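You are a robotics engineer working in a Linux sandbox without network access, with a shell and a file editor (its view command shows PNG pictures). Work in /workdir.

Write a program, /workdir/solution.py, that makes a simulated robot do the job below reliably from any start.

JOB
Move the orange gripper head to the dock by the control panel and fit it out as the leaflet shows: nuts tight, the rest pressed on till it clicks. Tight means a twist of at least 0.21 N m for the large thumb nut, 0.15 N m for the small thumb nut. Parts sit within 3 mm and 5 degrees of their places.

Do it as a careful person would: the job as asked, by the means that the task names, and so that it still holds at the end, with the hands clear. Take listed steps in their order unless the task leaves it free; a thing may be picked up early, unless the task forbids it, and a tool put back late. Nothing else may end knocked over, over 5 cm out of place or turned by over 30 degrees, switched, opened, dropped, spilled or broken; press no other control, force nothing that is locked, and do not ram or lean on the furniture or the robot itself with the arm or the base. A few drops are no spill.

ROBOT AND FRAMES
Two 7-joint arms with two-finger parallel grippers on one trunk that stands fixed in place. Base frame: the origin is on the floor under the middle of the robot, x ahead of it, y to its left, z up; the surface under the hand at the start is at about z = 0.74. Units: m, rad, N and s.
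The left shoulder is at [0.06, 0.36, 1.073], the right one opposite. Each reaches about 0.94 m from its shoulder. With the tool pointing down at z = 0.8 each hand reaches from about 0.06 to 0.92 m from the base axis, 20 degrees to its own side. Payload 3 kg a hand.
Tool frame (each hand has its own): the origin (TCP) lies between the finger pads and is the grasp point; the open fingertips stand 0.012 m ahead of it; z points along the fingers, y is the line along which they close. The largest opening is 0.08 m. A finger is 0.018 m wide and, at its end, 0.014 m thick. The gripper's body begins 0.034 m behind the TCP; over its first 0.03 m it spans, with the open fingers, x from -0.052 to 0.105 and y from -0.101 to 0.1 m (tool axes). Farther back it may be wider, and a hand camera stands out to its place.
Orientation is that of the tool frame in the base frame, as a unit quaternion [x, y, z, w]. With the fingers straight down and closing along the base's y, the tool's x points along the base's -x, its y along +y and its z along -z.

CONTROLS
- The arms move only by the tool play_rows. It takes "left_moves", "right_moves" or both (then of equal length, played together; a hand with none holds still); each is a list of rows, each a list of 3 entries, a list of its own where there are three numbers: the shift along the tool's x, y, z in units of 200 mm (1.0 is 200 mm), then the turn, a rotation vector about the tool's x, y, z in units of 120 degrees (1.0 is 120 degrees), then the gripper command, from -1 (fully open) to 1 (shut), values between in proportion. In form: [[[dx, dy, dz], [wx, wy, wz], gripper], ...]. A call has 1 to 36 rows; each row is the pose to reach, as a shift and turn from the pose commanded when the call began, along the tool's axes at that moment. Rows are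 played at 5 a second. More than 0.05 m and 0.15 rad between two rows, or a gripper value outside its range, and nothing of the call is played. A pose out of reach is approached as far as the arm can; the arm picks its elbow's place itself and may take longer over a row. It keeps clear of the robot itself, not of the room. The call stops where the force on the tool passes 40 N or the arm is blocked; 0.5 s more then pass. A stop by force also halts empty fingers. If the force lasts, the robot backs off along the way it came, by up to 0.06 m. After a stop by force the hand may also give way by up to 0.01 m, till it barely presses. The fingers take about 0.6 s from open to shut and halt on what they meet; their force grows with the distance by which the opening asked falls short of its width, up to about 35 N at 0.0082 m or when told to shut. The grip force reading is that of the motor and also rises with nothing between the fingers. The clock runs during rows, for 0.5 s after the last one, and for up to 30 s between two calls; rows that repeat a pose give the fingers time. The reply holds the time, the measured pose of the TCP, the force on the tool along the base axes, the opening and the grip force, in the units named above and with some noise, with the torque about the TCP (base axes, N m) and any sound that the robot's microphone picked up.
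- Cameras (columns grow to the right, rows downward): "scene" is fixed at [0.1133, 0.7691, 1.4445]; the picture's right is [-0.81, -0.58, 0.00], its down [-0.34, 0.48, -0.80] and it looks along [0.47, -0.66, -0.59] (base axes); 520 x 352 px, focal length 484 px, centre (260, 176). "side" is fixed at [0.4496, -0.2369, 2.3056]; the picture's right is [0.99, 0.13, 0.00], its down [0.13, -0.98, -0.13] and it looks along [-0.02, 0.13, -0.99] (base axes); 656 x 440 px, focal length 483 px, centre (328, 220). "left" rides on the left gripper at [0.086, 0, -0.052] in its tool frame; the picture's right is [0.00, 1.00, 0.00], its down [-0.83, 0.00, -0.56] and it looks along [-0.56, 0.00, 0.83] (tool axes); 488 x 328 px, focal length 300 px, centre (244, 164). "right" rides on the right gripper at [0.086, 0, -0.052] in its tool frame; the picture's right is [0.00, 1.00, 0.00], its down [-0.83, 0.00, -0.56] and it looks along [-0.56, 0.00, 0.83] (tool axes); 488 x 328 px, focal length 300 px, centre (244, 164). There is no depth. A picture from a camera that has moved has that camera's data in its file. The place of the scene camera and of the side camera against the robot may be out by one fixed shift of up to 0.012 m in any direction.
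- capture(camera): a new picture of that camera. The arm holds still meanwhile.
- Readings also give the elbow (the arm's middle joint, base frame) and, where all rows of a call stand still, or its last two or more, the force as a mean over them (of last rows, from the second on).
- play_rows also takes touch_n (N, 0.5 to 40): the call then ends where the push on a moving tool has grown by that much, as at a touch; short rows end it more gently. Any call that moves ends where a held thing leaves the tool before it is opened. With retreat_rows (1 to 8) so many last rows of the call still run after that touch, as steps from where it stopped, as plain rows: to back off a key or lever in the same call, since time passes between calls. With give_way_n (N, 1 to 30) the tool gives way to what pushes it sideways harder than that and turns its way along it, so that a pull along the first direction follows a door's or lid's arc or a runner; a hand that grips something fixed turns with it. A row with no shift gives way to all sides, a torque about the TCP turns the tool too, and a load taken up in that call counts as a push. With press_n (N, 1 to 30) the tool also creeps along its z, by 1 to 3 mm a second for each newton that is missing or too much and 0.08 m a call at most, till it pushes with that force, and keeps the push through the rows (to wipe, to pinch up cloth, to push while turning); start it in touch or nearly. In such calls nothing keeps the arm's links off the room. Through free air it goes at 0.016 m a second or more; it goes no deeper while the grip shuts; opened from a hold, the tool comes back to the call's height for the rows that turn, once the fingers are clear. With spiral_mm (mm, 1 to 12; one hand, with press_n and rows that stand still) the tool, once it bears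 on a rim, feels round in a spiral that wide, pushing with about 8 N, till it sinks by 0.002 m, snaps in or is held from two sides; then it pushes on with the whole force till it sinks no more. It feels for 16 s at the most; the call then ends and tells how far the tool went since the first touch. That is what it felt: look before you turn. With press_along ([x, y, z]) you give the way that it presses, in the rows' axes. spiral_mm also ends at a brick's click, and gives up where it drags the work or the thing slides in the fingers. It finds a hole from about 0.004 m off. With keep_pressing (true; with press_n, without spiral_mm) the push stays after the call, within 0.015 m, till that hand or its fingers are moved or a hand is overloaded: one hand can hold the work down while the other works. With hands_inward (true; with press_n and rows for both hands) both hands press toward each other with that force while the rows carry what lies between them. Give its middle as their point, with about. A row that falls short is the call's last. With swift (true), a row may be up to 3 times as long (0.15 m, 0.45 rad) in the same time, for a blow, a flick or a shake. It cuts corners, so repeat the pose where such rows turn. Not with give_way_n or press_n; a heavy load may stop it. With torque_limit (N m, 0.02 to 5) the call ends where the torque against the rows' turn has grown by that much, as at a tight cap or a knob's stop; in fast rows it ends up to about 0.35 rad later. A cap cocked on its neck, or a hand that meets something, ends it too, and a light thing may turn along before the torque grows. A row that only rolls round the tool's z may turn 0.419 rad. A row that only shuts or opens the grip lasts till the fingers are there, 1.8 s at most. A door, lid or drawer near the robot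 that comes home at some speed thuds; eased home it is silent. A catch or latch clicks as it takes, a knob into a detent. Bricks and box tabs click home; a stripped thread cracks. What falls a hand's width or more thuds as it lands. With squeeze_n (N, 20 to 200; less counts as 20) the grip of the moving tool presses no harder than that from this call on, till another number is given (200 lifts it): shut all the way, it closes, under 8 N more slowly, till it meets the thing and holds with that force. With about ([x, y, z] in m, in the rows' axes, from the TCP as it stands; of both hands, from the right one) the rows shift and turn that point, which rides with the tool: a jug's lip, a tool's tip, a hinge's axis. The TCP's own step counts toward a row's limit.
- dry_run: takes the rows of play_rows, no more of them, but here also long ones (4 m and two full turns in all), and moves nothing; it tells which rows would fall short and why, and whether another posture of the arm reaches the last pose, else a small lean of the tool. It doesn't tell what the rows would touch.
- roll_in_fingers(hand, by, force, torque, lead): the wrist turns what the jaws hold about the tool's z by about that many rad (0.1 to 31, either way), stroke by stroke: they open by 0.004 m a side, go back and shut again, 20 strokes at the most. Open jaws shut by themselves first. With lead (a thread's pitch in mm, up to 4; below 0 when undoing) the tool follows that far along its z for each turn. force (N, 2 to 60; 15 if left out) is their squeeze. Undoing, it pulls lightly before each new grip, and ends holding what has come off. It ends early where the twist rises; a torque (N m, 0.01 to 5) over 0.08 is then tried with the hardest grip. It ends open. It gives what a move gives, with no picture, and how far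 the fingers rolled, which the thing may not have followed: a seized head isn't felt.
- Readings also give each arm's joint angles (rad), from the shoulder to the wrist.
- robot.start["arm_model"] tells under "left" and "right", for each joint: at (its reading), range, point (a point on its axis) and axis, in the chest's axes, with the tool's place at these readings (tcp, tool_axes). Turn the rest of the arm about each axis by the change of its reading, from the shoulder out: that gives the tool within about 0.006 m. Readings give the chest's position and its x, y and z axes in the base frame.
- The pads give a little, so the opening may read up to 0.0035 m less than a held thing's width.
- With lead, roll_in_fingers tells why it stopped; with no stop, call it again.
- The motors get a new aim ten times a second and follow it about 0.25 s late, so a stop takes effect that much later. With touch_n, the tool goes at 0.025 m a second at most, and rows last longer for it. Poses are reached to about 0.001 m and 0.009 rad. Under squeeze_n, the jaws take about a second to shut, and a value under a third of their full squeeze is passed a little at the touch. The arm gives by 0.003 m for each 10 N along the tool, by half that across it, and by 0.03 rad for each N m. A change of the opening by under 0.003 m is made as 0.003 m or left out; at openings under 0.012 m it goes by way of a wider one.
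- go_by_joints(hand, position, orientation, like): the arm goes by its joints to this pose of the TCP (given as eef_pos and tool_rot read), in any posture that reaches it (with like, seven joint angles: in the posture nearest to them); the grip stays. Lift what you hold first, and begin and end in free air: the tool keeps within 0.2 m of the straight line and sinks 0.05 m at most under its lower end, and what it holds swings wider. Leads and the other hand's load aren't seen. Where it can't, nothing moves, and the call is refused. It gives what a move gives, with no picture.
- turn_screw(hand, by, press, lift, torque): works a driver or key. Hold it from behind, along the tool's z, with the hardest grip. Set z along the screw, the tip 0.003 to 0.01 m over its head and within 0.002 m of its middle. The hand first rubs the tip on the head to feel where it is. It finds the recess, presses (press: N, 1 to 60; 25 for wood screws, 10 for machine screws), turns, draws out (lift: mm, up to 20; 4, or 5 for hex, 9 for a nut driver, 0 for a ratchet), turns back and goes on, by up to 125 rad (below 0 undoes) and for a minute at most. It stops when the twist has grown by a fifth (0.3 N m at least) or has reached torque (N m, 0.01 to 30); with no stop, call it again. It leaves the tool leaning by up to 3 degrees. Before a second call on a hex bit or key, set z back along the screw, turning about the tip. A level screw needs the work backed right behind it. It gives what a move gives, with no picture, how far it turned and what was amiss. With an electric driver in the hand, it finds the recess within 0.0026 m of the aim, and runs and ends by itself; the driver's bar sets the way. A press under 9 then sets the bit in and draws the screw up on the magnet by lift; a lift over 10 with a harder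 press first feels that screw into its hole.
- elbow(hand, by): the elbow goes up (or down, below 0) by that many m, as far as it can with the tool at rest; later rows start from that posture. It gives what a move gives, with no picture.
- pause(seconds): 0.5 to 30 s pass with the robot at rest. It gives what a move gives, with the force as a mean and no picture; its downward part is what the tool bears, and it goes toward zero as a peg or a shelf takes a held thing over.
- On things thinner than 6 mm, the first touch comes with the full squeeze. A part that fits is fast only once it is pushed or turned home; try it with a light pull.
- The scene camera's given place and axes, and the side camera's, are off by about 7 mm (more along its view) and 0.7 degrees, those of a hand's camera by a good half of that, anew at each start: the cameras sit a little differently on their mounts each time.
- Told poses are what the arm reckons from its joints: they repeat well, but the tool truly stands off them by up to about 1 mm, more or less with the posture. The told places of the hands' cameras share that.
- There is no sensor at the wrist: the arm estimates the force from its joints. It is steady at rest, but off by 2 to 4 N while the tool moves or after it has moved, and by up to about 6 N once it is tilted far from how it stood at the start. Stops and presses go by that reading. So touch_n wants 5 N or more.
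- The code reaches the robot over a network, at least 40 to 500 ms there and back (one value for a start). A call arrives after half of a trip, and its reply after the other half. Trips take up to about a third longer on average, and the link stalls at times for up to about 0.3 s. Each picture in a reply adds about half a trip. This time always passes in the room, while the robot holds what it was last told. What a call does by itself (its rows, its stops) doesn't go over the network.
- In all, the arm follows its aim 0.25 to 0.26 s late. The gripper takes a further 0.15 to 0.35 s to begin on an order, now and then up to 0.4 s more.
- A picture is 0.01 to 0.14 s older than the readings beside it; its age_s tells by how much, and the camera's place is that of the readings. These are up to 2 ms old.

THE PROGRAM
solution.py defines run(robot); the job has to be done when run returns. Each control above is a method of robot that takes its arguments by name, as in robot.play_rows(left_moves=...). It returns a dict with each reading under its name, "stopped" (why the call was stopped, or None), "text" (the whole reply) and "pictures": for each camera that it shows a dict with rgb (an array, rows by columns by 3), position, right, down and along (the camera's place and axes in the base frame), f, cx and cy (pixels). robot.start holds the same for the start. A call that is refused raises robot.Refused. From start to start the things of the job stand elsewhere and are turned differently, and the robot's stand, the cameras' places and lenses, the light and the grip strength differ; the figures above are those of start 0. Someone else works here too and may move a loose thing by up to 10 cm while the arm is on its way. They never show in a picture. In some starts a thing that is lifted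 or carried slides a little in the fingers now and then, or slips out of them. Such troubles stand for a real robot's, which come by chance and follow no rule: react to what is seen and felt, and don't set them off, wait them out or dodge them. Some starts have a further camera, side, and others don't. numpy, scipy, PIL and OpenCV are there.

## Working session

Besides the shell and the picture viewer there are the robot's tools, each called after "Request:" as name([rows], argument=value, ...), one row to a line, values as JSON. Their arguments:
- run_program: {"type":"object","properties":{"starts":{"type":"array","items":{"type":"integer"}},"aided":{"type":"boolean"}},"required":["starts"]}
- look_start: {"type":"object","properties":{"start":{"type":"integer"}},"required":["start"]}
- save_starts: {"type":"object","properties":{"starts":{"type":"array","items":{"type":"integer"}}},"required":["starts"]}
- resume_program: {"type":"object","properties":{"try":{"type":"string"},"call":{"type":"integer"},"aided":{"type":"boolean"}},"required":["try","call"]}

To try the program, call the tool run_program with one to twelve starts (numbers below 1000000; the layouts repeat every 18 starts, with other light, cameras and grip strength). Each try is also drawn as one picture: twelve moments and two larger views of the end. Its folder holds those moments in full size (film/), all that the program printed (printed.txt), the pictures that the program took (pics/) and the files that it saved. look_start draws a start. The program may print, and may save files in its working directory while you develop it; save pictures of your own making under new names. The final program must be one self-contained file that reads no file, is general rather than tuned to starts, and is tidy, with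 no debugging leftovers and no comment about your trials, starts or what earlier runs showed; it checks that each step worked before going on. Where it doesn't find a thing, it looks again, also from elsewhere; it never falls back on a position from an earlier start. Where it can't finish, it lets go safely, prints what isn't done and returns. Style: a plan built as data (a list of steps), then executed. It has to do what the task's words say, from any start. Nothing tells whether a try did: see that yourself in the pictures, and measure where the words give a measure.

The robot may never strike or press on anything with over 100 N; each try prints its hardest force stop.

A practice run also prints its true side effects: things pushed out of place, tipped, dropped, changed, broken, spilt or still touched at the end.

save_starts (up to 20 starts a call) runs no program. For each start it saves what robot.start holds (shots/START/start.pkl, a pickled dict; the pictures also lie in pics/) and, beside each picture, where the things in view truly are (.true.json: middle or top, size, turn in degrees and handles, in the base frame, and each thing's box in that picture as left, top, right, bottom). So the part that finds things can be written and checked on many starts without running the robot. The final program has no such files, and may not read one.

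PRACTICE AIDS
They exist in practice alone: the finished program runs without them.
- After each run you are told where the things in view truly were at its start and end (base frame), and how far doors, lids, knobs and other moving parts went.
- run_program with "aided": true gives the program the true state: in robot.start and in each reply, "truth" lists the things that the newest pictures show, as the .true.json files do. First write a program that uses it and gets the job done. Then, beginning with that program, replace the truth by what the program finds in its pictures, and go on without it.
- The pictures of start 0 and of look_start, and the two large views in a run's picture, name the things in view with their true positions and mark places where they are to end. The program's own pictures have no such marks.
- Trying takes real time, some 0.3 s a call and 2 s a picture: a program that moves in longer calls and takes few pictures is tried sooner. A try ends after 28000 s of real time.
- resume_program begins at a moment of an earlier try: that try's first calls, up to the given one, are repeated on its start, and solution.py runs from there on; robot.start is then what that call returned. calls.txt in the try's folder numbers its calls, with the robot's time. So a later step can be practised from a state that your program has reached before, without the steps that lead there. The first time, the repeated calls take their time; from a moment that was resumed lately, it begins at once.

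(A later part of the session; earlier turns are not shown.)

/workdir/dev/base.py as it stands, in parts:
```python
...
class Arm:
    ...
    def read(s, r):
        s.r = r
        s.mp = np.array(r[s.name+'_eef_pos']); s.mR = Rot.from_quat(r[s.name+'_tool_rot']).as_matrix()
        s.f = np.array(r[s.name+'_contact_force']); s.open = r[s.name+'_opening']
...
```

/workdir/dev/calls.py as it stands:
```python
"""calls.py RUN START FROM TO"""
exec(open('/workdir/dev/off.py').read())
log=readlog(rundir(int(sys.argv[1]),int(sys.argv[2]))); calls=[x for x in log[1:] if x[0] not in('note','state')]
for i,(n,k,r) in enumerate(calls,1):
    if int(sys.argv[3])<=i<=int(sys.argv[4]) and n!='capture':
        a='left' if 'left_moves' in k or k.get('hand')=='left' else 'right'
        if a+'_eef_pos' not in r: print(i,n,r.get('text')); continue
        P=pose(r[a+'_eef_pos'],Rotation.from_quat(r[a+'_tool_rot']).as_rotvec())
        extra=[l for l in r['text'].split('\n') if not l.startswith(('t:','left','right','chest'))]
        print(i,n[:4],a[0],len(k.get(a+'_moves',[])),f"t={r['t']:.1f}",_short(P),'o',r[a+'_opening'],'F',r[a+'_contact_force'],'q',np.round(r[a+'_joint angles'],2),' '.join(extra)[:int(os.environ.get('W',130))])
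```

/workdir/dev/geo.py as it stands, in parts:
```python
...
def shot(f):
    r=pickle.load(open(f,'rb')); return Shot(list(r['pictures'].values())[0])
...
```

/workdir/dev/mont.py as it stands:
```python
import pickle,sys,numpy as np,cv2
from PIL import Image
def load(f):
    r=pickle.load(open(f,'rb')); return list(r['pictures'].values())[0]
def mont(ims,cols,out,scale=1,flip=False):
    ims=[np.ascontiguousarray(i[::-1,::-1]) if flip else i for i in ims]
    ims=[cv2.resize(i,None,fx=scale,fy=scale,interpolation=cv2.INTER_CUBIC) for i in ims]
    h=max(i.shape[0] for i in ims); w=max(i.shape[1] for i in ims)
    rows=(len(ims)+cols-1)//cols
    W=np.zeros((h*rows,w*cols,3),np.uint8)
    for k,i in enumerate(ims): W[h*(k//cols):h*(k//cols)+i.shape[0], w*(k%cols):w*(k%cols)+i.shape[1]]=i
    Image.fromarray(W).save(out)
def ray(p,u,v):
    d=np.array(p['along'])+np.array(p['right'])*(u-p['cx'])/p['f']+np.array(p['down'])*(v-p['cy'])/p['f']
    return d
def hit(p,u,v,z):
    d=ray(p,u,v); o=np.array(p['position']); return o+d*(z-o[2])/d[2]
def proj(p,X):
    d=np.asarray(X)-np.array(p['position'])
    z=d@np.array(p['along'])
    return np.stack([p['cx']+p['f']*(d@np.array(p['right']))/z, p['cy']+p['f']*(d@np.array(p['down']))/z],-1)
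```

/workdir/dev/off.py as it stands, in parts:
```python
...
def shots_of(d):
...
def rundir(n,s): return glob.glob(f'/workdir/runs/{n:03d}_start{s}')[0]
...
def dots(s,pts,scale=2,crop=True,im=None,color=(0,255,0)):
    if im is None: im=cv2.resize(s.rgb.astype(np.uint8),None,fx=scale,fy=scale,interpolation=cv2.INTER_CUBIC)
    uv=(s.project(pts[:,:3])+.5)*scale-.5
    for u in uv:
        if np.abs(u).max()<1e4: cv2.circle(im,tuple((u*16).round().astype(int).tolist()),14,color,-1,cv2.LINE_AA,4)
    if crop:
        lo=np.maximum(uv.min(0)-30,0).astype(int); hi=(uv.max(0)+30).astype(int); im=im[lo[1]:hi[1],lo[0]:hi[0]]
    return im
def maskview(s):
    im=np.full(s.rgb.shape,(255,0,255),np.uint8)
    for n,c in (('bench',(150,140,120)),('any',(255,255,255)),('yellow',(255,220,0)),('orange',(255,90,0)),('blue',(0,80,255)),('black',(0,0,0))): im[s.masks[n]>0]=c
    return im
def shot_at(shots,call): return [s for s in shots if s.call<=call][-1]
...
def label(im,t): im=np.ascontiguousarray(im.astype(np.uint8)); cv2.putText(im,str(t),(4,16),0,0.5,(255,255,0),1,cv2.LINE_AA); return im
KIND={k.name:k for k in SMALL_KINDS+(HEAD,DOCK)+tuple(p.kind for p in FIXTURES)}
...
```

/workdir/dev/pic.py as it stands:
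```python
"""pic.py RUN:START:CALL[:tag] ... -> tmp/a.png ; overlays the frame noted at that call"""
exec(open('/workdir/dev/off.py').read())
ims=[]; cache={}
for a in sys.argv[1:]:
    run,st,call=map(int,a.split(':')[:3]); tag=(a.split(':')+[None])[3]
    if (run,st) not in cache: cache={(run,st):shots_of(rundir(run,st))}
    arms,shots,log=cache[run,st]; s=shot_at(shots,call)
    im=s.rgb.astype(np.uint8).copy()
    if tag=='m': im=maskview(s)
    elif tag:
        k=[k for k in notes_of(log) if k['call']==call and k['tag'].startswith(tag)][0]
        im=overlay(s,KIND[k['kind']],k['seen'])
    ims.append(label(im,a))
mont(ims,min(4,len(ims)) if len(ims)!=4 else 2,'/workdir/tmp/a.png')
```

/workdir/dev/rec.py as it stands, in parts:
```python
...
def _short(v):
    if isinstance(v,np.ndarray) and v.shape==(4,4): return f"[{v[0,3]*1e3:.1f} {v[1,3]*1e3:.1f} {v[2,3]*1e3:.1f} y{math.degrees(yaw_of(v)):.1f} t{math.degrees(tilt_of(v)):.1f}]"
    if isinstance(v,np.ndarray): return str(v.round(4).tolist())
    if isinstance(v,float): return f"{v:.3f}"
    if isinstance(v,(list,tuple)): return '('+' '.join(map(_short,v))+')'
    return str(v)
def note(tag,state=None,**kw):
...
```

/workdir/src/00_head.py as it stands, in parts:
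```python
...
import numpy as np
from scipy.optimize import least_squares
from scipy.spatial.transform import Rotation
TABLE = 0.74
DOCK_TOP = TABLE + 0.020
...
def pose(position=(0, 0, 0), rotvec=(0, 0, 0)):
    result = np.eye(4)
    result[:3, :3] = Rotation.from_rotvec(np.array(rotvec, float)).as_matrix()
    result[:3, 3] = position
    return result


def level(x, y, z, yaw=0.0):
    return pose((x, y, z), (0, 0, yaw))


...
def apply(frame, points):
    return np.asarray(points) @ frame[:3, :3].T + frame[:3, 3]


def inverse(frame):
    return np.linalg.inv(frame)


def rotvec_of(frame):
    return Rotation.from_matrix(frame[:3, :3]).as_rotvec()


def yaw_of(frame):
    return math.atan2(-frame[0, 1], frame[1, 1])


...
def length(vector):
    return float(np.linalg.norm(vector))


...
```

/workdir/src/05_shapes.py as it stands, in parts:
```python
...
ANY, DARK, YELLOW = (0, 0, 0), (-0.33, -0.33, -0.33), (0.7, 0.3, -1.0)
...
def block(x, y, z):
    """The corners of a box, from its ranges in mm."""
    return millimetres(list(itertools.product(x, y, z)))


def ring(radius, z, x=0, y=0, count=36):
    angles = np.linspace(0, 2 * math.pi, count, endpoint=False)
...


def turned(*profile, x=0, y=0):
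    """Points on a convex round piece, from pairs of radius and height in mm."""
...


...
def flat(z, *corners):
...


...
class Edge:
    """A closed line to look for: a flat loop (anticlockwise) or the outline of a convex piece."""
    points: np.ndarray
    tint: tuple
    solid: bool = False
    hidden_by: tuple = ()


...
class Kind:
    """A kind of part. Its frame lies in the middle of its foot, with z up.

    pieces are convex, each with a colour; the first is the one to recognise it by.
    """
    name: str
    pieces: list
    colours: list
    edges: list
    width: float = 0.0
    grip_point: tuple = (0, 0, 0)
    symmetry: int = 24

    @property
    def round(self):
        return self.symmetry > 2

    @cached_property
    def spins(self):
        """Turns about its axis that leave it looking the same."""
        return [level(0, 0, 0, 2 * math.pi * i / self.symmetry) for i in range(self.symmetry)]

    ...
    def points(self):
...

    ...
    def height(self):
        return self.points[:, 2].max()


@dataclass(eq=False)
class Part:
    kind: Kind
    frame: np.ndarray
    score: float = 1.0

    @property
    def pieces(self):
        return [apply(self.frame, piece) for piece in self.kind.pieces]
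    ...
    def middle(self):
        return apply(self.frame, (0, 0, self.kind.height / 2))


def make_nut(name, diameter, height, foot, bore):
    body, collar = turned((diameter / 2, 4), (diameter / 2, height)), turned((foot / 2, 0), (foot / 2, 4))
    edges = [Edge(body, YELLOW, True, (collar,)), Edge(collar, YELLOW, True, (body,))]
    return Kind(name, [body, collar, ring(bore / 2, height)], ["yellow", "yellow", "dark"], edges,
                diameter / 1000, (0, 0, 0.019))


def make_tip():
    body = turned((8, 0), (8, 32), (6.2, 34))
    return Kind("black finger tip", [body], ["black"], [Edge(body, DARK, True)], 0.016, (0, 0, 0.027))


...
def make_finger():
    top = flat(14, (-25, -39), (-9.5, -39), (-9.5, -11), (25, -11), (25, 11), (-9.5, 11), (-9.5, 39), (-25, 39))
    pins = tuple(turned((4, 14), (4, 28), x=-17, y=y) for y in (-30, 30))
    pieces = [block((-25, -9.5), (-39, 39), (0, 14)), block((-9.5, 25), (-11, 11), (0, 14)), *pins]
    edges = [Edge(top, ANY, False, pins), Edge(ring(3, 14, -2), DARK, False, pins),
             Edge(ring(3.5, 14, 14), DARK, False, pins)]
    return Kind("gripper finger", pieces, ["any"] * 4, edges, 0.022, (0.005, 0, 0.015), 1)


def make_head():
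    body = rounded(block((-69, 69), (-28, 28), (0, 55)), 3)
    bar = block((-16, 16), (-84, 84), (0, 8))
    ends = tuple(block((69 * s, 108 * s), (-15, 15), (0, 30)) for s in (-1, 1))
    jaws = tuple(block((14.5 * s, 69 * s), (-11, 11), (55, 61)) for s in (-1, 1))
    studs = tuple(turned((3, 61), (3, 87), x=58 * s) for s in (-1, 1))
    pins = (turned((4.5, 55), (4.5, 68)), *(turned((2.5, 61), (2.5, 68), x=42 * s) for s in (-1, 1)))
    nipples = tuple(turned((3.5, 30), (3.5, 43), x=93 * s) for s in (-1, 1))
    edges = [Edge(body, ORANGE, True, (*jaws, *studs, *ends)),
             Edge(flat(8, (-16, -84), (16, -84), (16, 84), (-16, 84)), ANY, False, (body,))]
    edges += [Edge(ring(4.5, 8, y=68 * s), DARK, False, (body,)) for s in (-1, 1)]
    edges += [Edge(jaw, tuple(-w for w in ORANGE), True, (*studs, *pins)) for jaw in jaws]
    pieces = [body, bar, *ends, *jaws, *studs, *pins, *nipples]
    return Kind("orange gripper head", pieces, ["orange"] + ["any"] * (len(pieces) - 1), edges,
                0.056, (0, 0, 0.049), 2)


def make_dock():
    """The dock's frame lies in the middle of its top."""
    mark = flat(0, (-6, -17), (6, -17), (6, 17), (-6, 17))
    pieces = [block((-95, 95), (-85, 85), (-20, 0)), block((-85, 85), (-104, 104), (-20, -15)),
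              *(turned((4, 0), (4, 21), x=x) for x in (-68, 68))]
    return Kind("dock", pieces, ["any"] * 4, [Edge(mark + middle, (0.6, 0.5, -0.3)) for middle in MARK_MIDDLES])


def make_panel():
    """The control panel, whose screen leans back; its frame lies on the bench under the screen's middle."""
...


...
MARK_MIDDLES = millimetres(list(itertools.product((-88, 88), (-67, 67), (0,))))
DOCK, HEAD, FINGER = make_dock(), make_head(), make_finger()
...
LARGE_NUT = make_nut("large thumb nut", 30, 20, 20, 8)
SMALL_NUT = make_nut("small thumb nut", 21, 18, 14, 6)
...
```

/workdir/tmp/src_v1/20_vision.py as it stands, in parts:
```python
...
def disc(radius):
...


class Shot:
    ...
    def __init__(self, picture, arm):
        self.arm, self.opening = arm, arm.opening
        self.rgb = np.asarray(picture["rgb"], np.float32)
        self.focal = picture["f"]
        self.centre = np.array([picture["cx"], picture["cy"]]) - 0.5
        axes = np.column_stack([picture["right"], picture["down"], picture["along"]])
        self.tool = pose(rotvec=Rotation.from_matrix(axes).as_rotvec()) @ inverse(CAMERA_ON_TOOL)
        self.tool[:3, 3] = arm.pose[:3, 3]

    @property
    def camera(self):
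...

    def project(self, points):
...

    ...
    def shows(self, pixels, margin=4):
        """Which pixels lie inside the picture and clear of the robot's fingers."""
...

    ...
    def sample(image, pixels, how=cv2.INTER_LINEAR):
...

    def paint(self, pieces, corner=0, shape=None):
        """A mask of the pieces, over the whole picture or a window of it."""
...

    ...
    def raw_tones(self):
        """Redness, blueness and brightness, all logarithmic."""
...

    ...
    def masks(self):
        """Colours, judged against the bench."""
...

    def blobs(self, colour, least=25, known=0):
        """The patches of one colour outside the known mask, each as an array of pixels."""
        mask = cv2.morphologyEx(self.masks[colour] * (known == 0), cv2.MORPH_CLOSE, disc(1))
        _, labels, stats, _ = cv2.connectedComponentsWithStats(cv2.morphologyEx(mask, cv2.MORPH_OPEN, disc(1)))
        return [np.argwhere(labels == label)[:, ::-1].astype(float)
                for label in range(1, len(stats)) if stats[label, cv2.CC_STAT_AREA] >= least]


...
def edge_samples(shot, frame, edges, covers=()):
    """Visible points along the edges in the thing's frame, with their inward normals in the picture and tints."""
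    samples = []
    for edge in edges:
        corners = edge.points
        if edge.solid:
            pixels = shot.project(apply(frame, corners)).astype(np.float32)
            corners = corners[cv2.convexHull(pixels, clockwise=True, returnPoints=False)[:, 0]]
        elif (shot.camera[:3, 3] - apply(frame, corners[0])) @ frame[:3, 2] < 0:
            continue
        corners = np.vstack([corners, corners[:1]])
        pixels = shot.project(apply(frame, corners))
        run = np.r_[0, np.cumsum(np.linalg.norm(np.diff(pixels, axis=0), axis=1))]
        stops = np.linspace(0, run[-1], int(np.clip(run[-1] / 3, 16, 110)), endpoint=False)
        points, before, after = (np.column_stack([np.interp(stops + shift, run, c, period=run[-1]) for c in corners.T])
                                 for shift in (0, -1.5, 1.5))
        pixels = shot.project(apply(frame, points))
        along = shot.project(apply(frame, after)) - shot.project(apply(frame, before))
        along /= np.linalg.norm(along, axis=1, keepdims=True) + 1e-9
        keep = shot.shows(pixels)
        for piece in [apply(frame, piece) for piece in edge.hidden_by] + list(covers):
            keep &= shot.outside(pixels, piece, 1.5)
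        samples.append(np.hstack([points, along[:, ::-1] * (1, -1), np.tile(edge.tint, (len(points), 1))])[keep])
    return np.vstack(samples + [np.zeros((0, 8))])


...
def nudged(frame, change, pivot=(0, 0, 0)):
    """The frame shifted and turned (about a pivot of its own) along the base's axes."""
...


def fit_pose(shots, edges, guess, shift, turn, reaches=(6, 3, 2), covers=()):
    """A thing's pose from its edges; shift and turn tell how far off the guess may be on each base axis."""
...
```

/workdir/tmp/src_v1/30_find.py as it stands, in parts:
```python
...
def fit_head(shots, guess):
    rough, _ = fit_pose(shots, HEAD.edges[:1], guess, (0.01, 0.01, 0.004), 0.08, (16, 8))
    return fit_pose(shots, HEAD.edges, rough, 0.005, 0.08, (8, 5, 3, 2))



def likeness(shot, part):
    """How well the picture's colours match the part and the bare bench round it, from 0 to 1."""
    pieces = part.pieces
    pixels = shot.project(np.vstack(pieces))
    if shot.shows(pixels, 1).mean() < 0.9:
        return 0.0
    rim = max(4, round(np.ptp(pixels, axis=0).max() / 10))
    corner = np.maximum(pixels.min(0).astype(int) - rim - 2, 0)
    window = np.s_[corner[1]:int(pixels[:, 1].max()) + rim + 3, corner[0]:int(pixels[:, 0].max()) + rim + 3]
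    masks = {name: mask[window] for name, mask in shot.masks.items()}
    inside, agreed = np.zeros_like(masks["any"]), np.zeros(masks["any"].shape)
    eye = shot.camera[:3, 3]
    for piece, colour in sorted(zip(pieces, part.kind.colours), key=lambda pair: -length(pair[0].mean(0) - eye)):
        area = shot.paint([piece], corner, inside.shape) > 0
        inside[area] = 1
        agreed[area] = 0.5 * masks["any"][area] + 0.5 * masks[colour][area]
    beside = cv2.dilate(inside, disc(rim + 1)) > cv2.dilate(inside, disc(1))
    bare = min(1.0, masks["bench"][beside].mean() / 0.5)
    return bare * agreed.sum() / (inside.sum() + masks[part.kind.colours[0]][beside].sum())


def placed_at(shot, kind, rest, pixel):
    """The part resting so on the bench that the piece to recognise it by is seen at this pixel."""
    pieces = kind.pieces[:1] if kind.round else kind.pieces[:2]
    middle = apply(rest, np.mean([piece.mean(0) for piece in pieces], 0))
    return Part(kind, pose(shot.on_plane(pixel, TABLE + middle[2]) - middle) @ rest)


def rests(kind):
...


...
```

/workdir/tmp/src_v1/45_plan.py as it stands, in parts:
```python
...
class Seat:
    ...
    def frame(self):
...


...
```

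View /workdir/start0/pics/000_side.png

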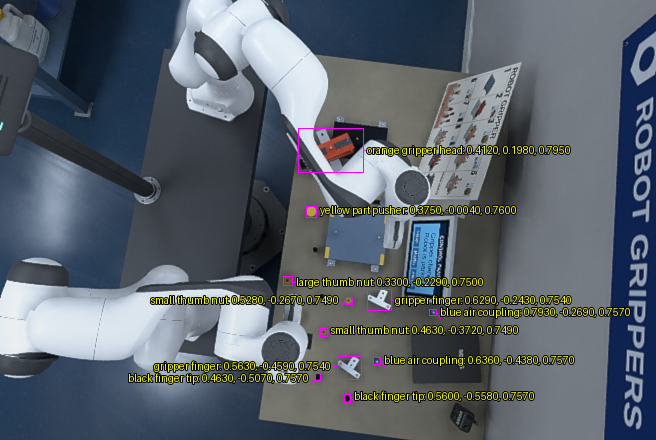

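```bash
cd /workdir; for s in 55 59 62 65; do echo == $s; cat runs/016_start$s/printed.txt | cut -c1-200; done; grep -n -B4 -A2 "left the tool\|leaves\|slip" runs/016_start55/notes.txt | cut -c1-220 | head -40
```

```text
== 55
144 t=226 trouble the hand was stopped on its way
159 t=246 trouble the small thumb nut was not where it was expected
167 t=260 trouble the small thumb nut was not where it was expected
167 t=260 trouble GAVE UP the small thumb nut was not where it was expected
196 t=330 trouble the black finger tip did not click
201 t=337 trouble something is in the way on the bench
206 t=342 trouble something is in the way on the bench
206 t=342 trouble GAVE UP something is in the way on the bench
211 t=347 trouble something is in the way on the bench
216 t=352 trouble something is in the way on the bench
221 t=357 trouble something is in the way on the bench
221 t=357 trouble GAVE UP something is in the way on the bench
227 t=366 end
== 59
74 t=140 trouble the hand was stopped on its way
105 t=202 trouble the large thumb nut is not seen on its seat
117 t=227 trouble the hand was stopped on its way
117 t=227 trouble GAVE UP the hand was stopped on its way
333 t=751 trouble the blue air coupling did not click
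358 t=804 end
== 62
157 t=236 trouble the hand was stopped on its way
295 t=490 trouble the black finger tip did not click
321 t=557 trouble the black finger tip did not click
408 t=754 end
== 65
74 t=102 trouble the hand was stopped on its way
109 t=159 trouble the large thumb nut was not where it was expected
118 t=175 trouble the large thumb nut was not where it was expected
118 t=175 trouble GAVE UP the large thumb nut was not where it was expected
130 t=193 trouble the hand was stopped on its way
165 t=243 trouble the gripper finger was not where it was expected
173 t=254 trouble the gripper finger was not where it was expected
173 t=254 trouble GAVE UP the gripper finger was not where it was expected
182 t=272 trouble the small thumb nut was not where it was expected
192 t=295 trouble the small thumb nut was not where it was expected
202 t=317 trouble the small thumb nut was not where it was expected
202 t=317 trouble GAVE UP the small thumb nut was not where it was expected
295 t=491 end
51-132 t=207 move: kind=small thumb nut arm=right cost=0.271 at=[596.7 -221.2 740.0 y0.0 t0.0] to=[530.0 -18.1 835.6 y89.8 t0.0]
52-135 t=214 hover: kind=small thumb nut was=[596.7 -221.2 740.0 y0.0 t0.0] seen=(([596.6 -221.5 740.0 y0.0 t0.0] 0.941))
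53-138 t=219 close: kind=small thumb nut was=[596.6 -221.5 740.0 y0.0 t0.0] seen=[597.9 -220.4 740.0 y-0.0 t0.0] share=0.927
54-143 t=224 gripped: kind=small thumb nut held=[0.6 0.0 18.1 y59.7 t0.0] opening=0.020
55:    144 play_rows: stopped in row 7 (right hand): the held thing left the tool; the commanded pose is now the measured one | 
56-144 t=226 trouble: what=the hand was stopped on its way
57-151 t=234 move: kind=small thumb nut arm=right cost=0.271 at=[608.9 -235.1 740.0 y0.0 t0.0] to=[530.0 -18.1 835.6 y89.8 t0.0]
```

```bash
cd /workdir; for s in 55 59 62 65; do echo == $s; grep -n "^    " runs/016_start$s/notes.txt | grep -v "force on the tool changed\|click\|sank\|felt" | cut -c1-220 | head -12; done
```

```text
== 55
55:    144 play_rows: stopped in row 7 (right hand): the held thing left the tool; the commanded pose is now the measured one | 
== 59
17:    74 play_rows: stopped in row 5 (left hand): the held thing left the tool; the commanded pose is now the measured one | 
32:    117 play_rows: stopped in row 5 (right hand): the held thing left the tool; the commanded pose is now the measured one | 
== 62
51:    157 play_rows: stopped in row 12 (left hand): the held thing left the tool; the commanded pose is now the measured one | thud
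== 65
17:    74 play_rows: stopped in row 5 (left hand): the held thing left the tool; the commanded pose is now the measured one | 
43:    130 play_rows: stopped in row 7 (left hand): the held thing left the tool; the commanded pose is now the measured one | 
```

```bash
cd /workdir; python3 dev/pic.py 16:55:147 16:55:154 16:59:77 16:59:84 16:62:160 16:62:162 16:65:77 16:65:133 16:65:135 16:65:161 16:65:106 16:59:120; python3 - <<'E'
exec(open('/workdir/dev/off.py').read())
arms,shots,log=shots_of(rundir(16,62))
s=shot_at(shots,162); print([t for t in s.truth if 'finger' in t['name'] and 'tip' not in t['name']])
import collections
d=collections.defaultdict(list)
for r in glob.glob('runs/016*')+glob.glob('runs/014*'):
    for l in open(r+'/notes.txt'):
        for tag in ('close','in hand','seated'):
            if f' {tag}: ' in l: d[tag,l.split('kind=')[1].split(' was=')[0].split(' change')[0]].append(float(l.split('share=')[1].split()[0]))
for k in sorted(d): v=np.sort(d[k]); print(k,len(v),v[:7].round(2),np.median(v).round(2))
E
```

```text
[{'name': 'gripper finger', 'centre': [0.631, -0.003, 0.835], 'size': [0.05, 0.078, 0.028], 'yaw': -90.0, 'tilt': 0, 'foot_top_z': [0.821, 0.849]}, {'name': 'gripper finger', 'centre': [0.499, -0.061, 0.754], 'size': [0.05, 0.078, 0.028], 'yaw': 14.0, 'tilt': 0, 'foot_top_z': [0.74, 0.768]}]
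('close', 'black finger tip') 73 [0.67 0.74 0.8  0.82 0.86 0.86 0.91] 1.0
('close', 'blue air coupling') 90 [0.69 0.7  0.7  0.71 0.71 0.71 0.72] 0.79
('close', 'gripper finger') 43 [0.   0.68 0.69 0.72 0.73 0.74 0.78] 0.95
('close', 'large thumb nut') 40 [0.   0.   0.   0.48 0.62 0.66 0.67] 0.87
('close', 'orange gripper head') 17 [0.72 0.8  0.85 0.86 0.86 0.86 0.87] 0.87
('close', 'small thumb nut') 33 [0.53 0.56 0.61 0.67 0.76 0.76 0.77] 0.82
('close', 'yellow part pusher') 19 [0.55 0.57 0.59 0.63 0.64 0.66 0.66] 0.72
('in hand', 'black finger tip') 93 [0.56 0.68 0.71 0.71 0.71 0.72 0.72] 1.0
('in hand', 'blue air coupling') 121 [0. 0. 0. 0. 0. 0. 0.] 0.71
('in hand', 'gripper finger') 40 [0.85 0.86 0.87 0.87 0.87 0.88 0.88] 0.98
('in hand', 'large thumb nut') 36 [0.21 0.34 0.48 0.49 0.74 0.82 0.84] 0.95
('in hand', 'orange gripper head') 17 [0.74 0.83 0.85 0.85 0.86 0.86 0.86] 0.87
('in hand', 'small thumb nut') 32 [0.48 0.52 0.54 0.55 0.55 0.57 0.58] 0.68
('in hand', 'yellow part pusher') 19 [0.53 0.54 0.65 0.66 0.66 0.68 0.69] 0.8
('seated', 'black finger tip') 52 [0.79 0.79 0.79 0.82 0.83 0.83 0.84] 0.94
('seated', 'blue air coupling') 15 [0.   0.   0.   0.6  0.72 0.72 0.72] 0.72
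('seated', 'gripper finger') 31 [0.8  0.84 0.87 0.87 0.87 0.87 0.88] 0.92
('seated', 'large thumb nut') 30 [0.33 0.5  0.53 0.53 0.56 0.85 0.9 ] 1.0
('seated', 'orange gripper head') 16 [0.9  0.9  0.9  0.91 0.92 0.92 0.92] 0.92
('seated', 'small thumb nut') 28 [0.5  0.53 0.54 0.56 0.57 0.57 0.6 ] 0.66
('seated', 'yellow part pusher') 16 [0.53 0.54 0.59 0.6  0.69 0.72 0.76] 0.78
```

View /workdir/tmp/a.png

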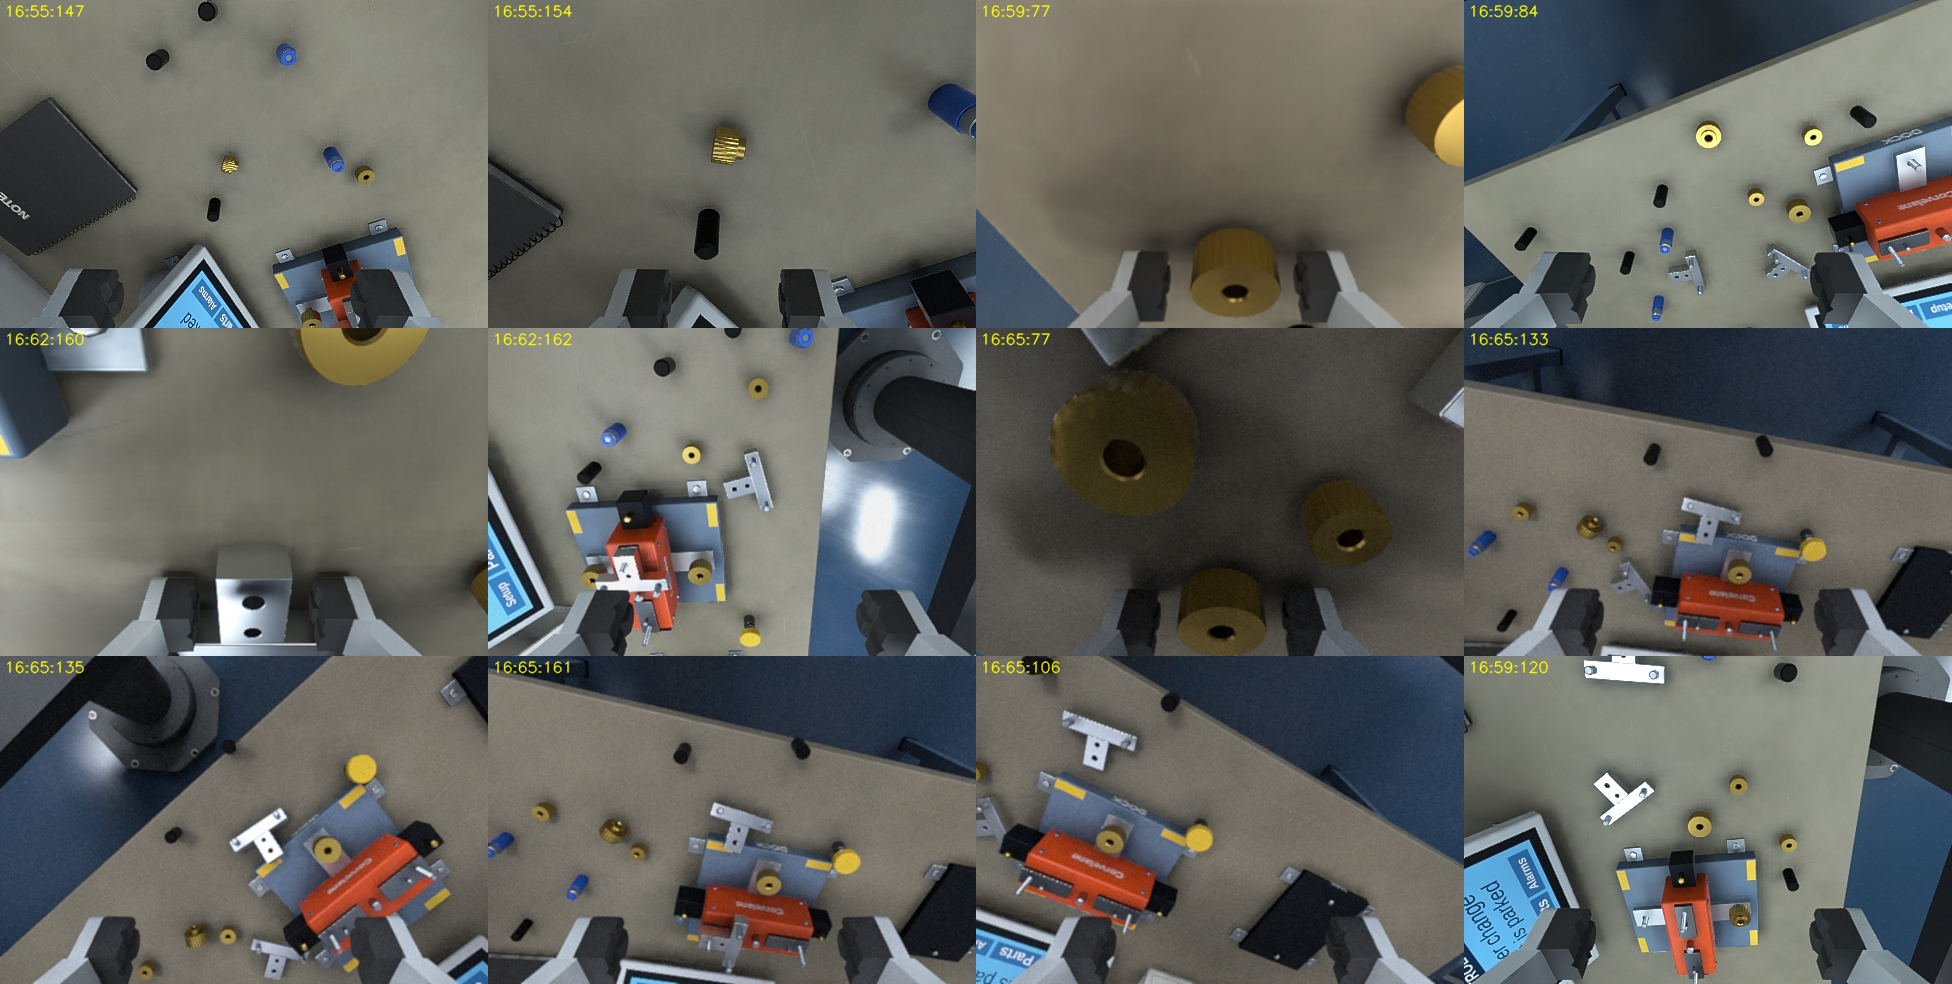

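```bash
cd /workdir; python3 - <<'E'
exec(open('/workdir/dev/off.py').read())
for st,c in ((65,135),(55,154),(59,84),(59,120)):
    arms,shots,log=shots_of(rundir(16,st))
    s=shot_at(shots,c); print(st,[t for t in s.truth if t.get('tilt',0)>3])
E
grep -n "trouble\|stopped" runs/016_start65/notes.txt | head -20 | cut -c1-200; python3 dev/calls.py 16 65 73 80
```

```text
65 [{'name': 'gripper finger', 'centre': [0.463, 0.041, 0.764], 'size': [0.05, 0.078, 0.028], 'yaw': -7.0, 'tilt': 29, 'foot_top_z': [0.74, 0.789]}, {'name': 'large thumb nut', 'centre': [0.501, -0.111, 0.755], 'size': [0.03, 0.03, 0.02], 'yaw': -120.0, 'tilt': 90, 'foot_top_z': [0.734, 0.776]}]
55 [{'name': 'small thumb nut', 'centre': [0.608, -0.235, 0.751], 'size': [0.021, 0.021, 0.018], 'yaw': -131.0, 'tilt': 90, 'foot_top_z': [0.736, 0.765]}]
59 [{'name': 'large thumb nut', 'centre': [0.397, -0.124, 0.75], 'size': [0.03, 0.03, 0.02], 'yaw': -22.0, 'tilt': 180, 'foot_top_z': [0.74, 0.76]}]
59 [{'name': 'large thumb nut', 'centre': [0.512, 0.09, 0.778], 'size': [0.03, 0.03, 0.02], 'yaw': 83.0, 'tilt': 180, 'foot_top_z': [0.768, 0.788]}]
10:    63 play_rows: stopped in row 7 (left hand): the force on the tool changed by as much as was asked; the commanded pose now li | 
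17:    74 play_rows: stopped in row 5 (left hand): the held thing left the tool; the commanded pose is now the measured one | 
18:74 t=102 trouble: what=the hand was stopped on its way
25:    96 play_rows: stopped in row 3 (right hand): the force on the tool changed by as much as was asked; the commanded pose now l | 
27:    97 play_rows: stopped in row 2 (right hand): it sank and bears again, or is held from two sides; the commanded pose is now t | 
33:109 t=159 trouble: what=the large thumb nut was not where it was expected
37:118 t=175 trouble: what=the large thumb nut was not where it was expected
38:118 t=175 trouble: what=GAVE UP the large thumb nut was not where it was expected
43:    130 play_rows: stopped in row 7 (left hand): the held thing left the tool; the commanded pose is now the measured one | 
44:130 t=193 trouble: what=the hand was stopped on its way
56:165 t=243 trouble: what=the gripper finger was not where it was expected
60:173 t=254 trouble: what=the gripper finger was not where it was expected
61:173 t=254 trouble: what=GAVE UP the gripper finger was not where it was expected
65:182 t=272 trouble: what=the small thumb nut was not where it was expected
69:192 t=295 trouble: what=the small thumb nut was not where it was expected
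73:202 t=317 trouble: what=the small thumb nut was not where it was expected
74:202 t=317 trouble: what=GAVE UP the small thumb nut was not where it was expected
82:    221 play_rows: stopped in row 5 (left hand): the force on the tool changed by as much as was asked; the commanded pose now li | 
84:    222 play_rows: stopped in row 2 (left hand): it sank and bears again, or is held from two sides; the commanded pose is now th | snap
93:    239 play_rows: stopped in row 5 (left hand): the force on the tool changed by as much as was asked; the commanded pose now li | 
73 play l 1 t=100.5 [480.2 -100.7 759.6 y-120.3 t0.3] o 0.0289 F [0.1, -1.2, -1.1] q [ 0.78  0.72  0.05  1.89 -0.07  0.53 -1.22] 
74 play l 25 t=101.9 [480.2 -100.1 828.7 y-120.3 t0.3] o 0.0 F [2.1, -0.5, -1.8] q [ 0.78  0.57  0.05  1.93 -0.05  0.64 -1.24] stopped in row 5 (left hand): the held thing left the tool; the commanded pose is now the measured one
75 play l 4 t=103.2 [479.8 -100.0 863.5 y-120.3 t0.3] o 0.0 F [-0.9, -0.7, 1.6] q [ 0.78  0.5   0.06  1.94 -0.04  0.7  -1.24] 
76 play l 16 t=107.0 [361.0 500.1 1049.8 y-0.1 t0.4] o 0.0 F [-0.6, -1.5, 0.3] q [-0.05 -0.71 -0.37  2.74 -0.26  1.1  -0.22] 
77 play r 12 t=110.1 [468.4 -199.0 1013.0 y83.3 t5.5] o 0.08 F [0.5, 1.5, -1.6] q [ 0.31 -0.22  0.09  2.47 -0.08  0.95 -1.01] 
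79 play r 10 t=113.5 [480.3 -102.7 1030.6 y31.8 t25.5] o 0.08 F [-1.1, -1.1, -1.2] q [ 0.34  0.15  0.22  1.94 -0.03  1.5   0.02] 
```

```bash
cd /workdir; rm -rf tmp/src_v2; cp -r src tmp/src_v2; python3 - <<'E'
import re
def sub(f,a,b,n=1):
    s=open(f).read(); assert s.count(a)>=1,(f,a); assert n!=1 or s.count(a)==1,(f,a,s.count(a)); open(f,'w').write(s.replace(a,b))
f='src/05_shapes.py'
sub(f,'''    """A closed line to look for: a flat loop (anticlockwise) or the outline of a convex piece."""''',
'''    """A closed line to look for: a flat loop (anticlockwise as it is seen) or the outline of a convex piece."""''')
sub(f,'''    pieces are convex, each with a colour; the first is the one to recognise it by.
    """''','''    pieces are convex, each with a colour; the first is the one to recognise it and to grip it by.
    more_edges help to tell how it lies when it has fallen over.
    """''')
sub(f,'''    symmetry: int = 24
''','''    symmetry: int = 24
    more_edges: tuple = ()
''')
sub(f,'''        return self.points[:, 2].max()
''','''        return self.points[:, 2].max()

    @cached_property
    def middles(self):
        return np.array([(piece.min(0) + piece.max(0)) / 2 for piece in self.pieces])

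    @cached_property
    def centre(self):
        """The middle of what it is recognised by."""
        return self.middles[:1 if self.round else 2].mean(0)
''')
sub(f,'''        return apply(self.frame, (0, 0, self.kind.height / 2))
''','''        return apply(self.frame, (0, 0, self.kind.height / 2))

    @property
    def bottom(self):
        return apply(self.frame, self.kind.points)[:, 2].min()

    @property
    def upright(self):
        return self.frame[2, 2] > math.cos(0.12)

    @property
    def edges(self):
        return [*self.kind.edges, *(() if self.upright else self.kind.more_edges)]
''')
sub(f,'''    return Kind(name, [body, collar, ring(bore / 2, height)], ["yellow", "yellow", "dark"], edges,
                diameter / 1000, (0, 0, 0.019))''','''    top, bottom = ring(bore / 2, height), ring(bore / 2, 0)[::-1]
    return Kind(name, [body, collar, top, bottom], ["yellow", "yellow", "dark", "dark"], edges,
                diameter / 1000, (0, 0, 0.019), more_edges=(Edge(top, DARK), Edge(bottom, DARK)))''')
sub(f,'''    pieces = [block((-25, -9.5), (-39, 39), (0, 14)), block((-9.5, 25), (-11, 11), (0, 14)), *pins]
    edges = [Edge(top, ANY, False, pins), Edge(ring(3, 14, -2), DARK, False, pins),
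             Edge(ring(3.5, 14, 14), DARK, False, pins)]
    return Kind("gripper finger", pieces, ["any"] * 4, edges, 0.022, (0.005, 0, 0.015), 1)''',
'''    pieces = [block((-9.5, 25), (-11, 11), (0, 14)), block((-25, -9.5), (-39, 39), (0, 14)), *pins]
    holes = [(3, -2), (3.5, 14)]
    edges = [Edge(top, ANY, False, pins), *(Edge(ring(radius, 14, x), DARK, False, pins) for radius, x in holes)]
    more = [Edge(piece, ANY, True, tuple(other for other in pieces if other is not piece)) for piece in pieces]
    more += [Edge(ring(radius, 0, x)[::-1], DARK) for radius, x in holes]
    return Kind("gripper finger", pieces, ["any"] * 4, edges, 0.022, (0.005, 0, 0.015), 1, tuple(more))''')
f='src/20_vision.py'
sub(f,'''        elif (shot.camera[:3, 3] - apply(frame, corners[0])) @ frame[:3, 2] < 0:
            continue''','''        elif cv2.contourArea(shot.project(apply(frame, corners)).astype(np.float32), oriented=True) > 0:
            continue''')
E
python3 - <<'E'
exec(open('/workdir/dev/off.py').read())
arms,shots,log=shots_of(rundir(16,62))
s=shot_at(shots,162)
print(len(edge_samples(s,level(0.499,-0.061,.74,math.radians(14)),FINGER.edges)), len(edge_samples(s,level(0.499,-0.061,.74,math.radians(14)),FINGER.more_edges[4:])))
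P=make_panel(); print(cv2.contourArea(P.edges[0].points[:,:2].astype(np.float32),oriented=True))
E
```

```text
95 0
0.02782001080393748
```

```bash
cd /workdir; python3 - <<'E'
def sub(f,a,b,n=1):
    s=open(f).read(); assert s.count(a)>=1,(f,a); assert n!=1 or s.count(a)==1,(f,a,s.count(a)); open(f,'w').write(s.replace(a,b))
sub('src/00_head.py','from scipy.optimize','from scipy import ndimage\nfrom scipy.optimize')
f='src/05_shapes.py'
sub(f,'''    return Kind("orange gripper head", pieces, ["orange"] + ["any"] * (len(pieces) - 1), edges,
                0.056, (0, 0, 0.049), 2)''','''    colours = ["orange"] + ["any"] * (len(pieces) - 3) + ["yellow"] * 2
    return Kind("orange gripper head", pieces, colours, edges, 0.056, (0, 0, 0.049), 2)''')
sub(f,'''    mark = flat(0, (-6, -17), (6, -17), (6, 17), (-6, 17))
    pieces = [block((-95, 95), (-85, 85), (-20, 0)), block((-85, 85), (-104, 104), (-20, -15)),
              *(turned((4, 0), (4, 21), x=x) for x in (-68, 68))]
    return Kind("dock", pieces, ["any"] * 4, [Edge(mark + middle, (0.6, 0.5, -0.3)) for middle in MARK_MIDDLES])''',
'''    marks = [flat(0, (-6, -17), (6, -17), (6, 17), (-6, 17)) + middle for middle in MARK_MIDDLES]
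    tabs = [block((55 * s, 85 * s), (85 * t, 104 * t), (-20, -15)) for s in (-1, 1) for t in (-1, 1)]
    pieces = [block((-95, 95), (-85, 85), (-20, 0)), *tabs, *(turned((4, 0), (4, 21), x=x) for x in (-68, 68))]
    return Kind("dock", pieces + marks, ["any"] * len(pieces) + ["yellow"] * 4,
                [Edge(mark, (0.6, 0.5, -0.3)) for mark in marks])''')
f='src/20_vision.py'
sub(f,'''        self.tool[:3, 3] = arm.pose[:3, 3]
''','''        self.tool[:3, 3] = arm.pose[:3, 3]
        self.ignored = np.zeros(self.rgb.shape[:2], np.uint8)
''')
sub(f,'''    def blobs(self, colour''','''    def discount(self, parts, colour):
        """Ignore the known parts that might pass for this colour, and count the dock's bare top as bench."""
        dock = parts[0]
        pieces = [pair for part in parts for pair in zip(part.pieces, part.kind.colours)]
        others = cv2.dilate(self.paint([piece for piece, _ in pieces[1:]]), disc(2))
        top = cv2.erode(self.paint([dock.pieces[0][1::2]]), disc(2)) > (others | self.blind)
        alike = [piece for piece, shade in pieces if colour != "yellow" or shade == colour]
        self.ignored = cv2.dilate(self.paint(alike), disc(2)) & ~top
        if top.sum() > 300:
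            bare = top & (abs(self.raw_tones - np.median(self.raw_tones[top], 0) + (0, 0, 0.2))
                          < (0.1, 0.12, 0.45)).all(2)
            for name, mask in self.masks.items():
                mask[bare] = name == "bench"
        for mask in self.masks.values():
            mask[self.ignored > 0] = 0

    def blobs(self, colour''')
f='src/30_find.py'
sub(f,'''    beside = cv2.dilate(inside, disc(rim + 1)) > cv2.dilate(inside, disc(1))
    bare = min(1.0, masks["bench"][beside].mean() / 0.5)
    return bare * agreed.sum() / (inside.sum() + masks[part.kind.colours[0]][beside].sum())''',
'''    beside = cv2.dilate(inside, disc(rim + 1)) > cv2.dilate(inside, disc(1))
    bare = min(1.0, (masks["bench"] | shot.ignored[window])[beside].mean() / 0.5)
    area = inside.sum() - 0.8 * (inside & shot.ignored[window]).sum()
    return bare * agreed.sum() / (area + masks[part.kind.colours[0]][beside].sum())''')
sub(f,'''    pieces = kind.pieces[:1] if kind.round else kind.pieces[:2]
    middle = apply(rest, np.mean([piece.mean(0) for piece in pieces], 0))
''','''    middle = apply(rest, kind.centre)
''')
sub(f,'''    return fit_pose(shots, HEAD.edges, rough, 0.005, 0.08, (8, 5, 3, 2))



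''','''    return fit_pose(shots, HEAD.edges, rough, 0.005, 0.08, (8, 5, 3, 2))


''')
E
cat > src/35_fallen.py <<'E'


# ---------------------------------------------------------------- parts that may lie in any way

def lumps(shots, colour, near):
    """The middles of the things of this colour that the pictures agree on, those nearest to a point first."""
    steps = np.arange(-0.12, 0.121, 0.004)
    grid = np.stack(np.meshgrid(near[0] + steps, near[1] + steps, TABLE + np.arange(0.002, 0.11, 0.004)), -1)
    ayes, noes = 0, 0
    for shot in shots:
        pixels = shot.project(grid)
        coloured = shot.sample(cv2.dilate(shot.masks[colour], disc(2)), pixels, cv2.INTER_NEAREST) > 0
        judged = shot.shows(pixels) & (shot.sample(shot.ignored, pixels, cv2.INTER_NEAREST) == 0)
        ayes, noes = ayes + (judged & coloured), noes + (judged & ~coloured)
    labels, count = ndimage.label((ayes >= 2) & (ayes > 3 * noes))
    cells = [grid[labels == label] for label in range(1, count + 1)]
    return sorted((lump.mean(0) for lump in cells if 40 < len(lump) < 4000), key=lambda spot: length(spot - near))


def orientations(kind):
    """Turns that cover all the ways in which a part may lie."""
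    axes = [level(0, 0, 0, 2.4 * i) @ pose(rotvec=(0, math.acos(z), 0)) for i, z in enumerate(np.linspace(1, -1, 60))]
    return [axis @ yaw for axis in axes for yaw in rests(kind)[::2]]


def turn_between(a, b):
    """The angle between two parts of one kind."""
    if a.kind.round:
        return math.acos(np.clip(a.frame[:3, 2] @ b.frame[:3, 2], -1, 1))
    return length(rotvec_of(inverse(a.frame) @ b.frame))


def matched(shots, kind, frame):
    return Part(kind, frame, np.mean([likeness(shot, Part(kind, frame)) for shot in shots]))


def climbed(shots, part):
    """The part, shifted and turned step by step to where its colours match best."""
    for size in (1, 1, 1, 0.5, 0.5, 0.25):
        for change in np.diag([0.003] * 3 + [0.15] * 3) * size:
            tries = [matched(shots, part.kind, nudged(part.frame, way * change, part.kind.centre)) for way in (1, -1)]
            part = max(part, *tries, key=lambda option: option.score)
    return part


def rested(shots, part):
    """The part where its edges are, set down on the bench or the dock, with a score for all of that."""
    kind = part.kind
    frame, share = fit_pose(shots, [*kind.edges, *kind.more_edges], part.frame, 0.003, 0.15, (5, 3, 2))
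    part = matched(shots, kind, frame)
    gap = min((part.bottom - floor for floor in (TABLE, DOCK_TOP)), key=abs)
    part.score = (part.score + share) / 2 - 30 * min(abs(gap), 0.004)
    if part.upright and abs(frame[2, 3] - TABLE) < 0.003:
        part.frame = level(*part.middle[:2], TABLE, yaw_of(frame))
    elif kind.round:
        x, y, z = frame[:3, 2]
        part.frame = level(*frame[:3, 3], math.atan2(y, x)) @ pose(rotvec=(0, math.acos(np.clip(z, -1, 1)), 0))
    return part


def identify(shots, kind, near):
    """The part of this kind that close pictures show near a point, however it lies, or None."""
    for spot in lumps(shots, kind.colours[0], near)[:3]:
        guesses = sorted((matched(shots, kind, pose(spot) @ turn @ pose(-kind.centre)) for turn in orientations(kind)),
                         key=lambda guess: -guess.score)
        fits = []
        while guesses and len(fits) < 6:
            fits.append(rested(shots, climbed(shots, guesses[0])))
            guesses = [guess for guess in guesses if turn_between(guess, guesses[0]) > 0.9]
        best = max(fits, key=lambda fit: fit.score)
        note("identify", kind=kind.name, spot=spot, fits=[(f.frame, f.frame[2, 2], f.score) for f in fits])  #dev
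        if best.score > 0.55:
            return best
    return None
E
cat > tmp/t30.py <<'E'
exec(open('/workdir/dev/off.py').read())
ims=[]
for st,calls,kind,near in ((55,(146,151),SMALL_NUT,(.597,-.221,.75)),(65,(77,83),LARGE_NUT,(.48,-.1,.75)),(65,(132,138),FINGER,(.45,.05,.75)),(59,(77,85),LARGE_NUT,(.4,-.12,.75)),(62,(160,166),FINGER,(.5,-.06,.75))):
    arms,shots,log=shots_of(rundir(16,st))
    S=[s for s in shots if calls[0]<=s.call<=calls[1]]
    stt=[r for n,k,r in log if n=='state' and k['call']<calls[0]][-1]
    P=lambda ps:[Part(KIND[n],f,s) for n,f,s in ps]
    known=P(stt['fixed'])+[p for p in P(stt['loose']) if not(p.kind is kind and length(p.middle-near)<.06)]
    for s in S: s.discount(known,kind.colours[0])
    t=time.time(); note=lambda tag,**k: print('   ',_short(k['spot']),*[_short(f) for f in k['fits']],sep='\n      ')
    p=identify(S,kind,np.array(near)); print(st,[s.call for s in S],p and (_short(p.frame),p.middle,p.score),round(time.time()-t,1),[t for t in S[0].truth if t['name']==kind.name and length(np.array(t['centre'])-near)<.06])
    for s in S[:2]:
        ims.append(maskview(s)); ims.append(dots(s,apply(p.frame,edge_samples(s,p.frame,[*kind.edges,*kind.more_edges])[:,:3]),1,False) if p else s.rgb.astype(np.uint8))
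mont(ims,4,'tmp/a.png')
E
python3 tmp/t30.py
```

```text
   
      [0.6078, -0.2357, 0.7541]
      ([599.8 -230.3 749.8 y-32.0 t89.4] -0.011 0.795)
      ([615.9 -229.7 754.2 y-148.1 t87.2] -0.049 0.632)
      ([601.9 -242.5 748.5 y45.6 t69.3] 0.353 0.657)
      ([613.2 -243.3 753.2 y124.0 t83.6] -0.111 0.753)
      ([608.1 -226.5 749.6 y-81.6 t89.3] -0.013 0.664)
      ([617.0 -238.3 752.3 y168.3 t79.0] -0.190 0.691)
55 [147, 149, 151] ('[599.8 -230.3 749.8 y-32.0 t89.4]', array([ 0.6074, -0.235 ,  0.7497]), np.float64(0.7951080872761473)) 0.6 [{'name': 'small thumb nut', 'centre': [0.608, -0.235, 0.751], 'size': [0.021, 0.021, 0.018], 'yaw': -131.0, 'tilt': 90, 'foot_top_z': [0.736, 0.765]}]
   
      [0.5014, -0.112, 0.7591]
      ([493.0 -106.2 755.2 y-31.4 t88.8] 0.021 0.835)
      ([512.0 -113.3 757.9 y166.6 t82.1] -0.138 0.700)
      ([509.6 -117.7 758.1 y144.6 t82.8] -0.125 0.760)
      ([492.5 -106.8 754.4 y-26.2 t87.9] 0.036 0.775)
      ([510.3 -106.1 758.8 y-153.3 t89.7] -0.005 0.513)
      ([495.2 -103.4 754.1 y-46.0 t87.9] -0.038 0.699)
65 [78, 80, 82] ('[493.0 -106.2 755.2 y-31.4 t88.8]', array([ 0.5016, -0.1114,  0.7554]), np.float64(0.8348561476885095)) 0.7 [{'name': 'large thumb nut', 'centre': [0.501, -0.111, 0.755], 'size': [0.03, 0.03, 0.02], 'yaw': -120.0, 'tilt': 90, 'foot_top_z': [0.734, 0.776]}]
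   
      [0.453, 0.0468, 0.7705]
      ([453.0 43.3 772.5 y172.9 t66.2] -0.403 0.594)
      ([470.2 40.7 757.5 y-5.9 t43.4] 0.727 0.710)
      ([444.0 55.3 757.5 y-0.2 t86.6] 0.059 0.434)
      ([444.4 42.2 756.2 y-3.5 t85.0] -0.087 0.412)
      ([459.5 56.6 758.9 y-77.4 t60.0] -0.499 0.461)
      ([467.9 42.4 750.7 y-5.6 t13.7] 0.972 0.750)
65 [133, 135, 137] ('[467.9 42.4 750.7 y-5.6 t13.7]', array([0.4652, 0.0405, 0.7643]), np.float64(0.7498766186365045)) 1.8 [{'name': 'gripper finger', 'centre': [0.463, 0.041, 0.764], 'size': [0.05, 0.078, 0.028], 'yaw': -7.0, 'tilt': 29, 'foot_top_z': [0.74, 0.789]}]
   
      [0.3971, -0.1239, 0.752]
      ([397.4 -122.8 734.9 y-107.7 t6.7] 0.993 0.762)
      ([396.8 -134.4 744.2 y91.1 t71.8] 0.312 0.623)
      ([396.9 -124.3 757.9 y-31.9 t0.2] -1.000 0.875)
      ([387.2 -125.9 742.1 y9.4 t63.9] 0.440 0.633)
      ([386.0 -132.5 745.2 y37.9 t89.3] 0.012 0.522)
      ([406.0 -127.9 739.6 y158.6 t51.8] 0.618 0.600)
59 [78, 80, 82, 85] ('[396.9 -124.3 757.9 y-31.9 t0.2]', array([ 0.3969, -0.1243,  0.7479]), np.float64(0.874693476831583)) 0.9 [{'name': 'large thumb nut', 'centre': [0.397, -0.124, 0.75], 'size': [0.03, 0.03, 0.02], 'yaw': -22.0, 'tilt': 180, 'foot_top_z': [0.74, 0.76]}]
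   
      [0.489, -0.0642, 0.7624]
      ([493.4 -63.4 766.7 y-165.8 t41.6] -0.747 0.483)
      ([500.0 -61.9 753.2 y-165.8 t3.9] -0.998 0.780)
      ([499.9 -61.8 740.0 y13.9 t0.0] 1.000 0.861)
      ([499.9 -61.7 740.0 y13.8 t0.0] 1.000 0.865)
      ([490.0 -48.9 760.9 y-46.6 t46.1] -0.694 0.380)
      ([499.9 -61.7 752.9 y-166.2 t1.6] -1.000 0.789)
62 [161, 163, 165] ('[499.9 -61.7 740.0 y13.8 t0.0]', array([ 0.4999, -0.0617,  0.754 ]), np.float64(0.8653330589055881)) 1.8 [{'name': 'gripper finger', 'centre': [0.499, -0.061, 0.754], 'size': [0.05, 0.078, 0.028], 'yaw': 14.0, 'tilt': 0, 'foot_top_z': [0.74, 0.768]}]
```

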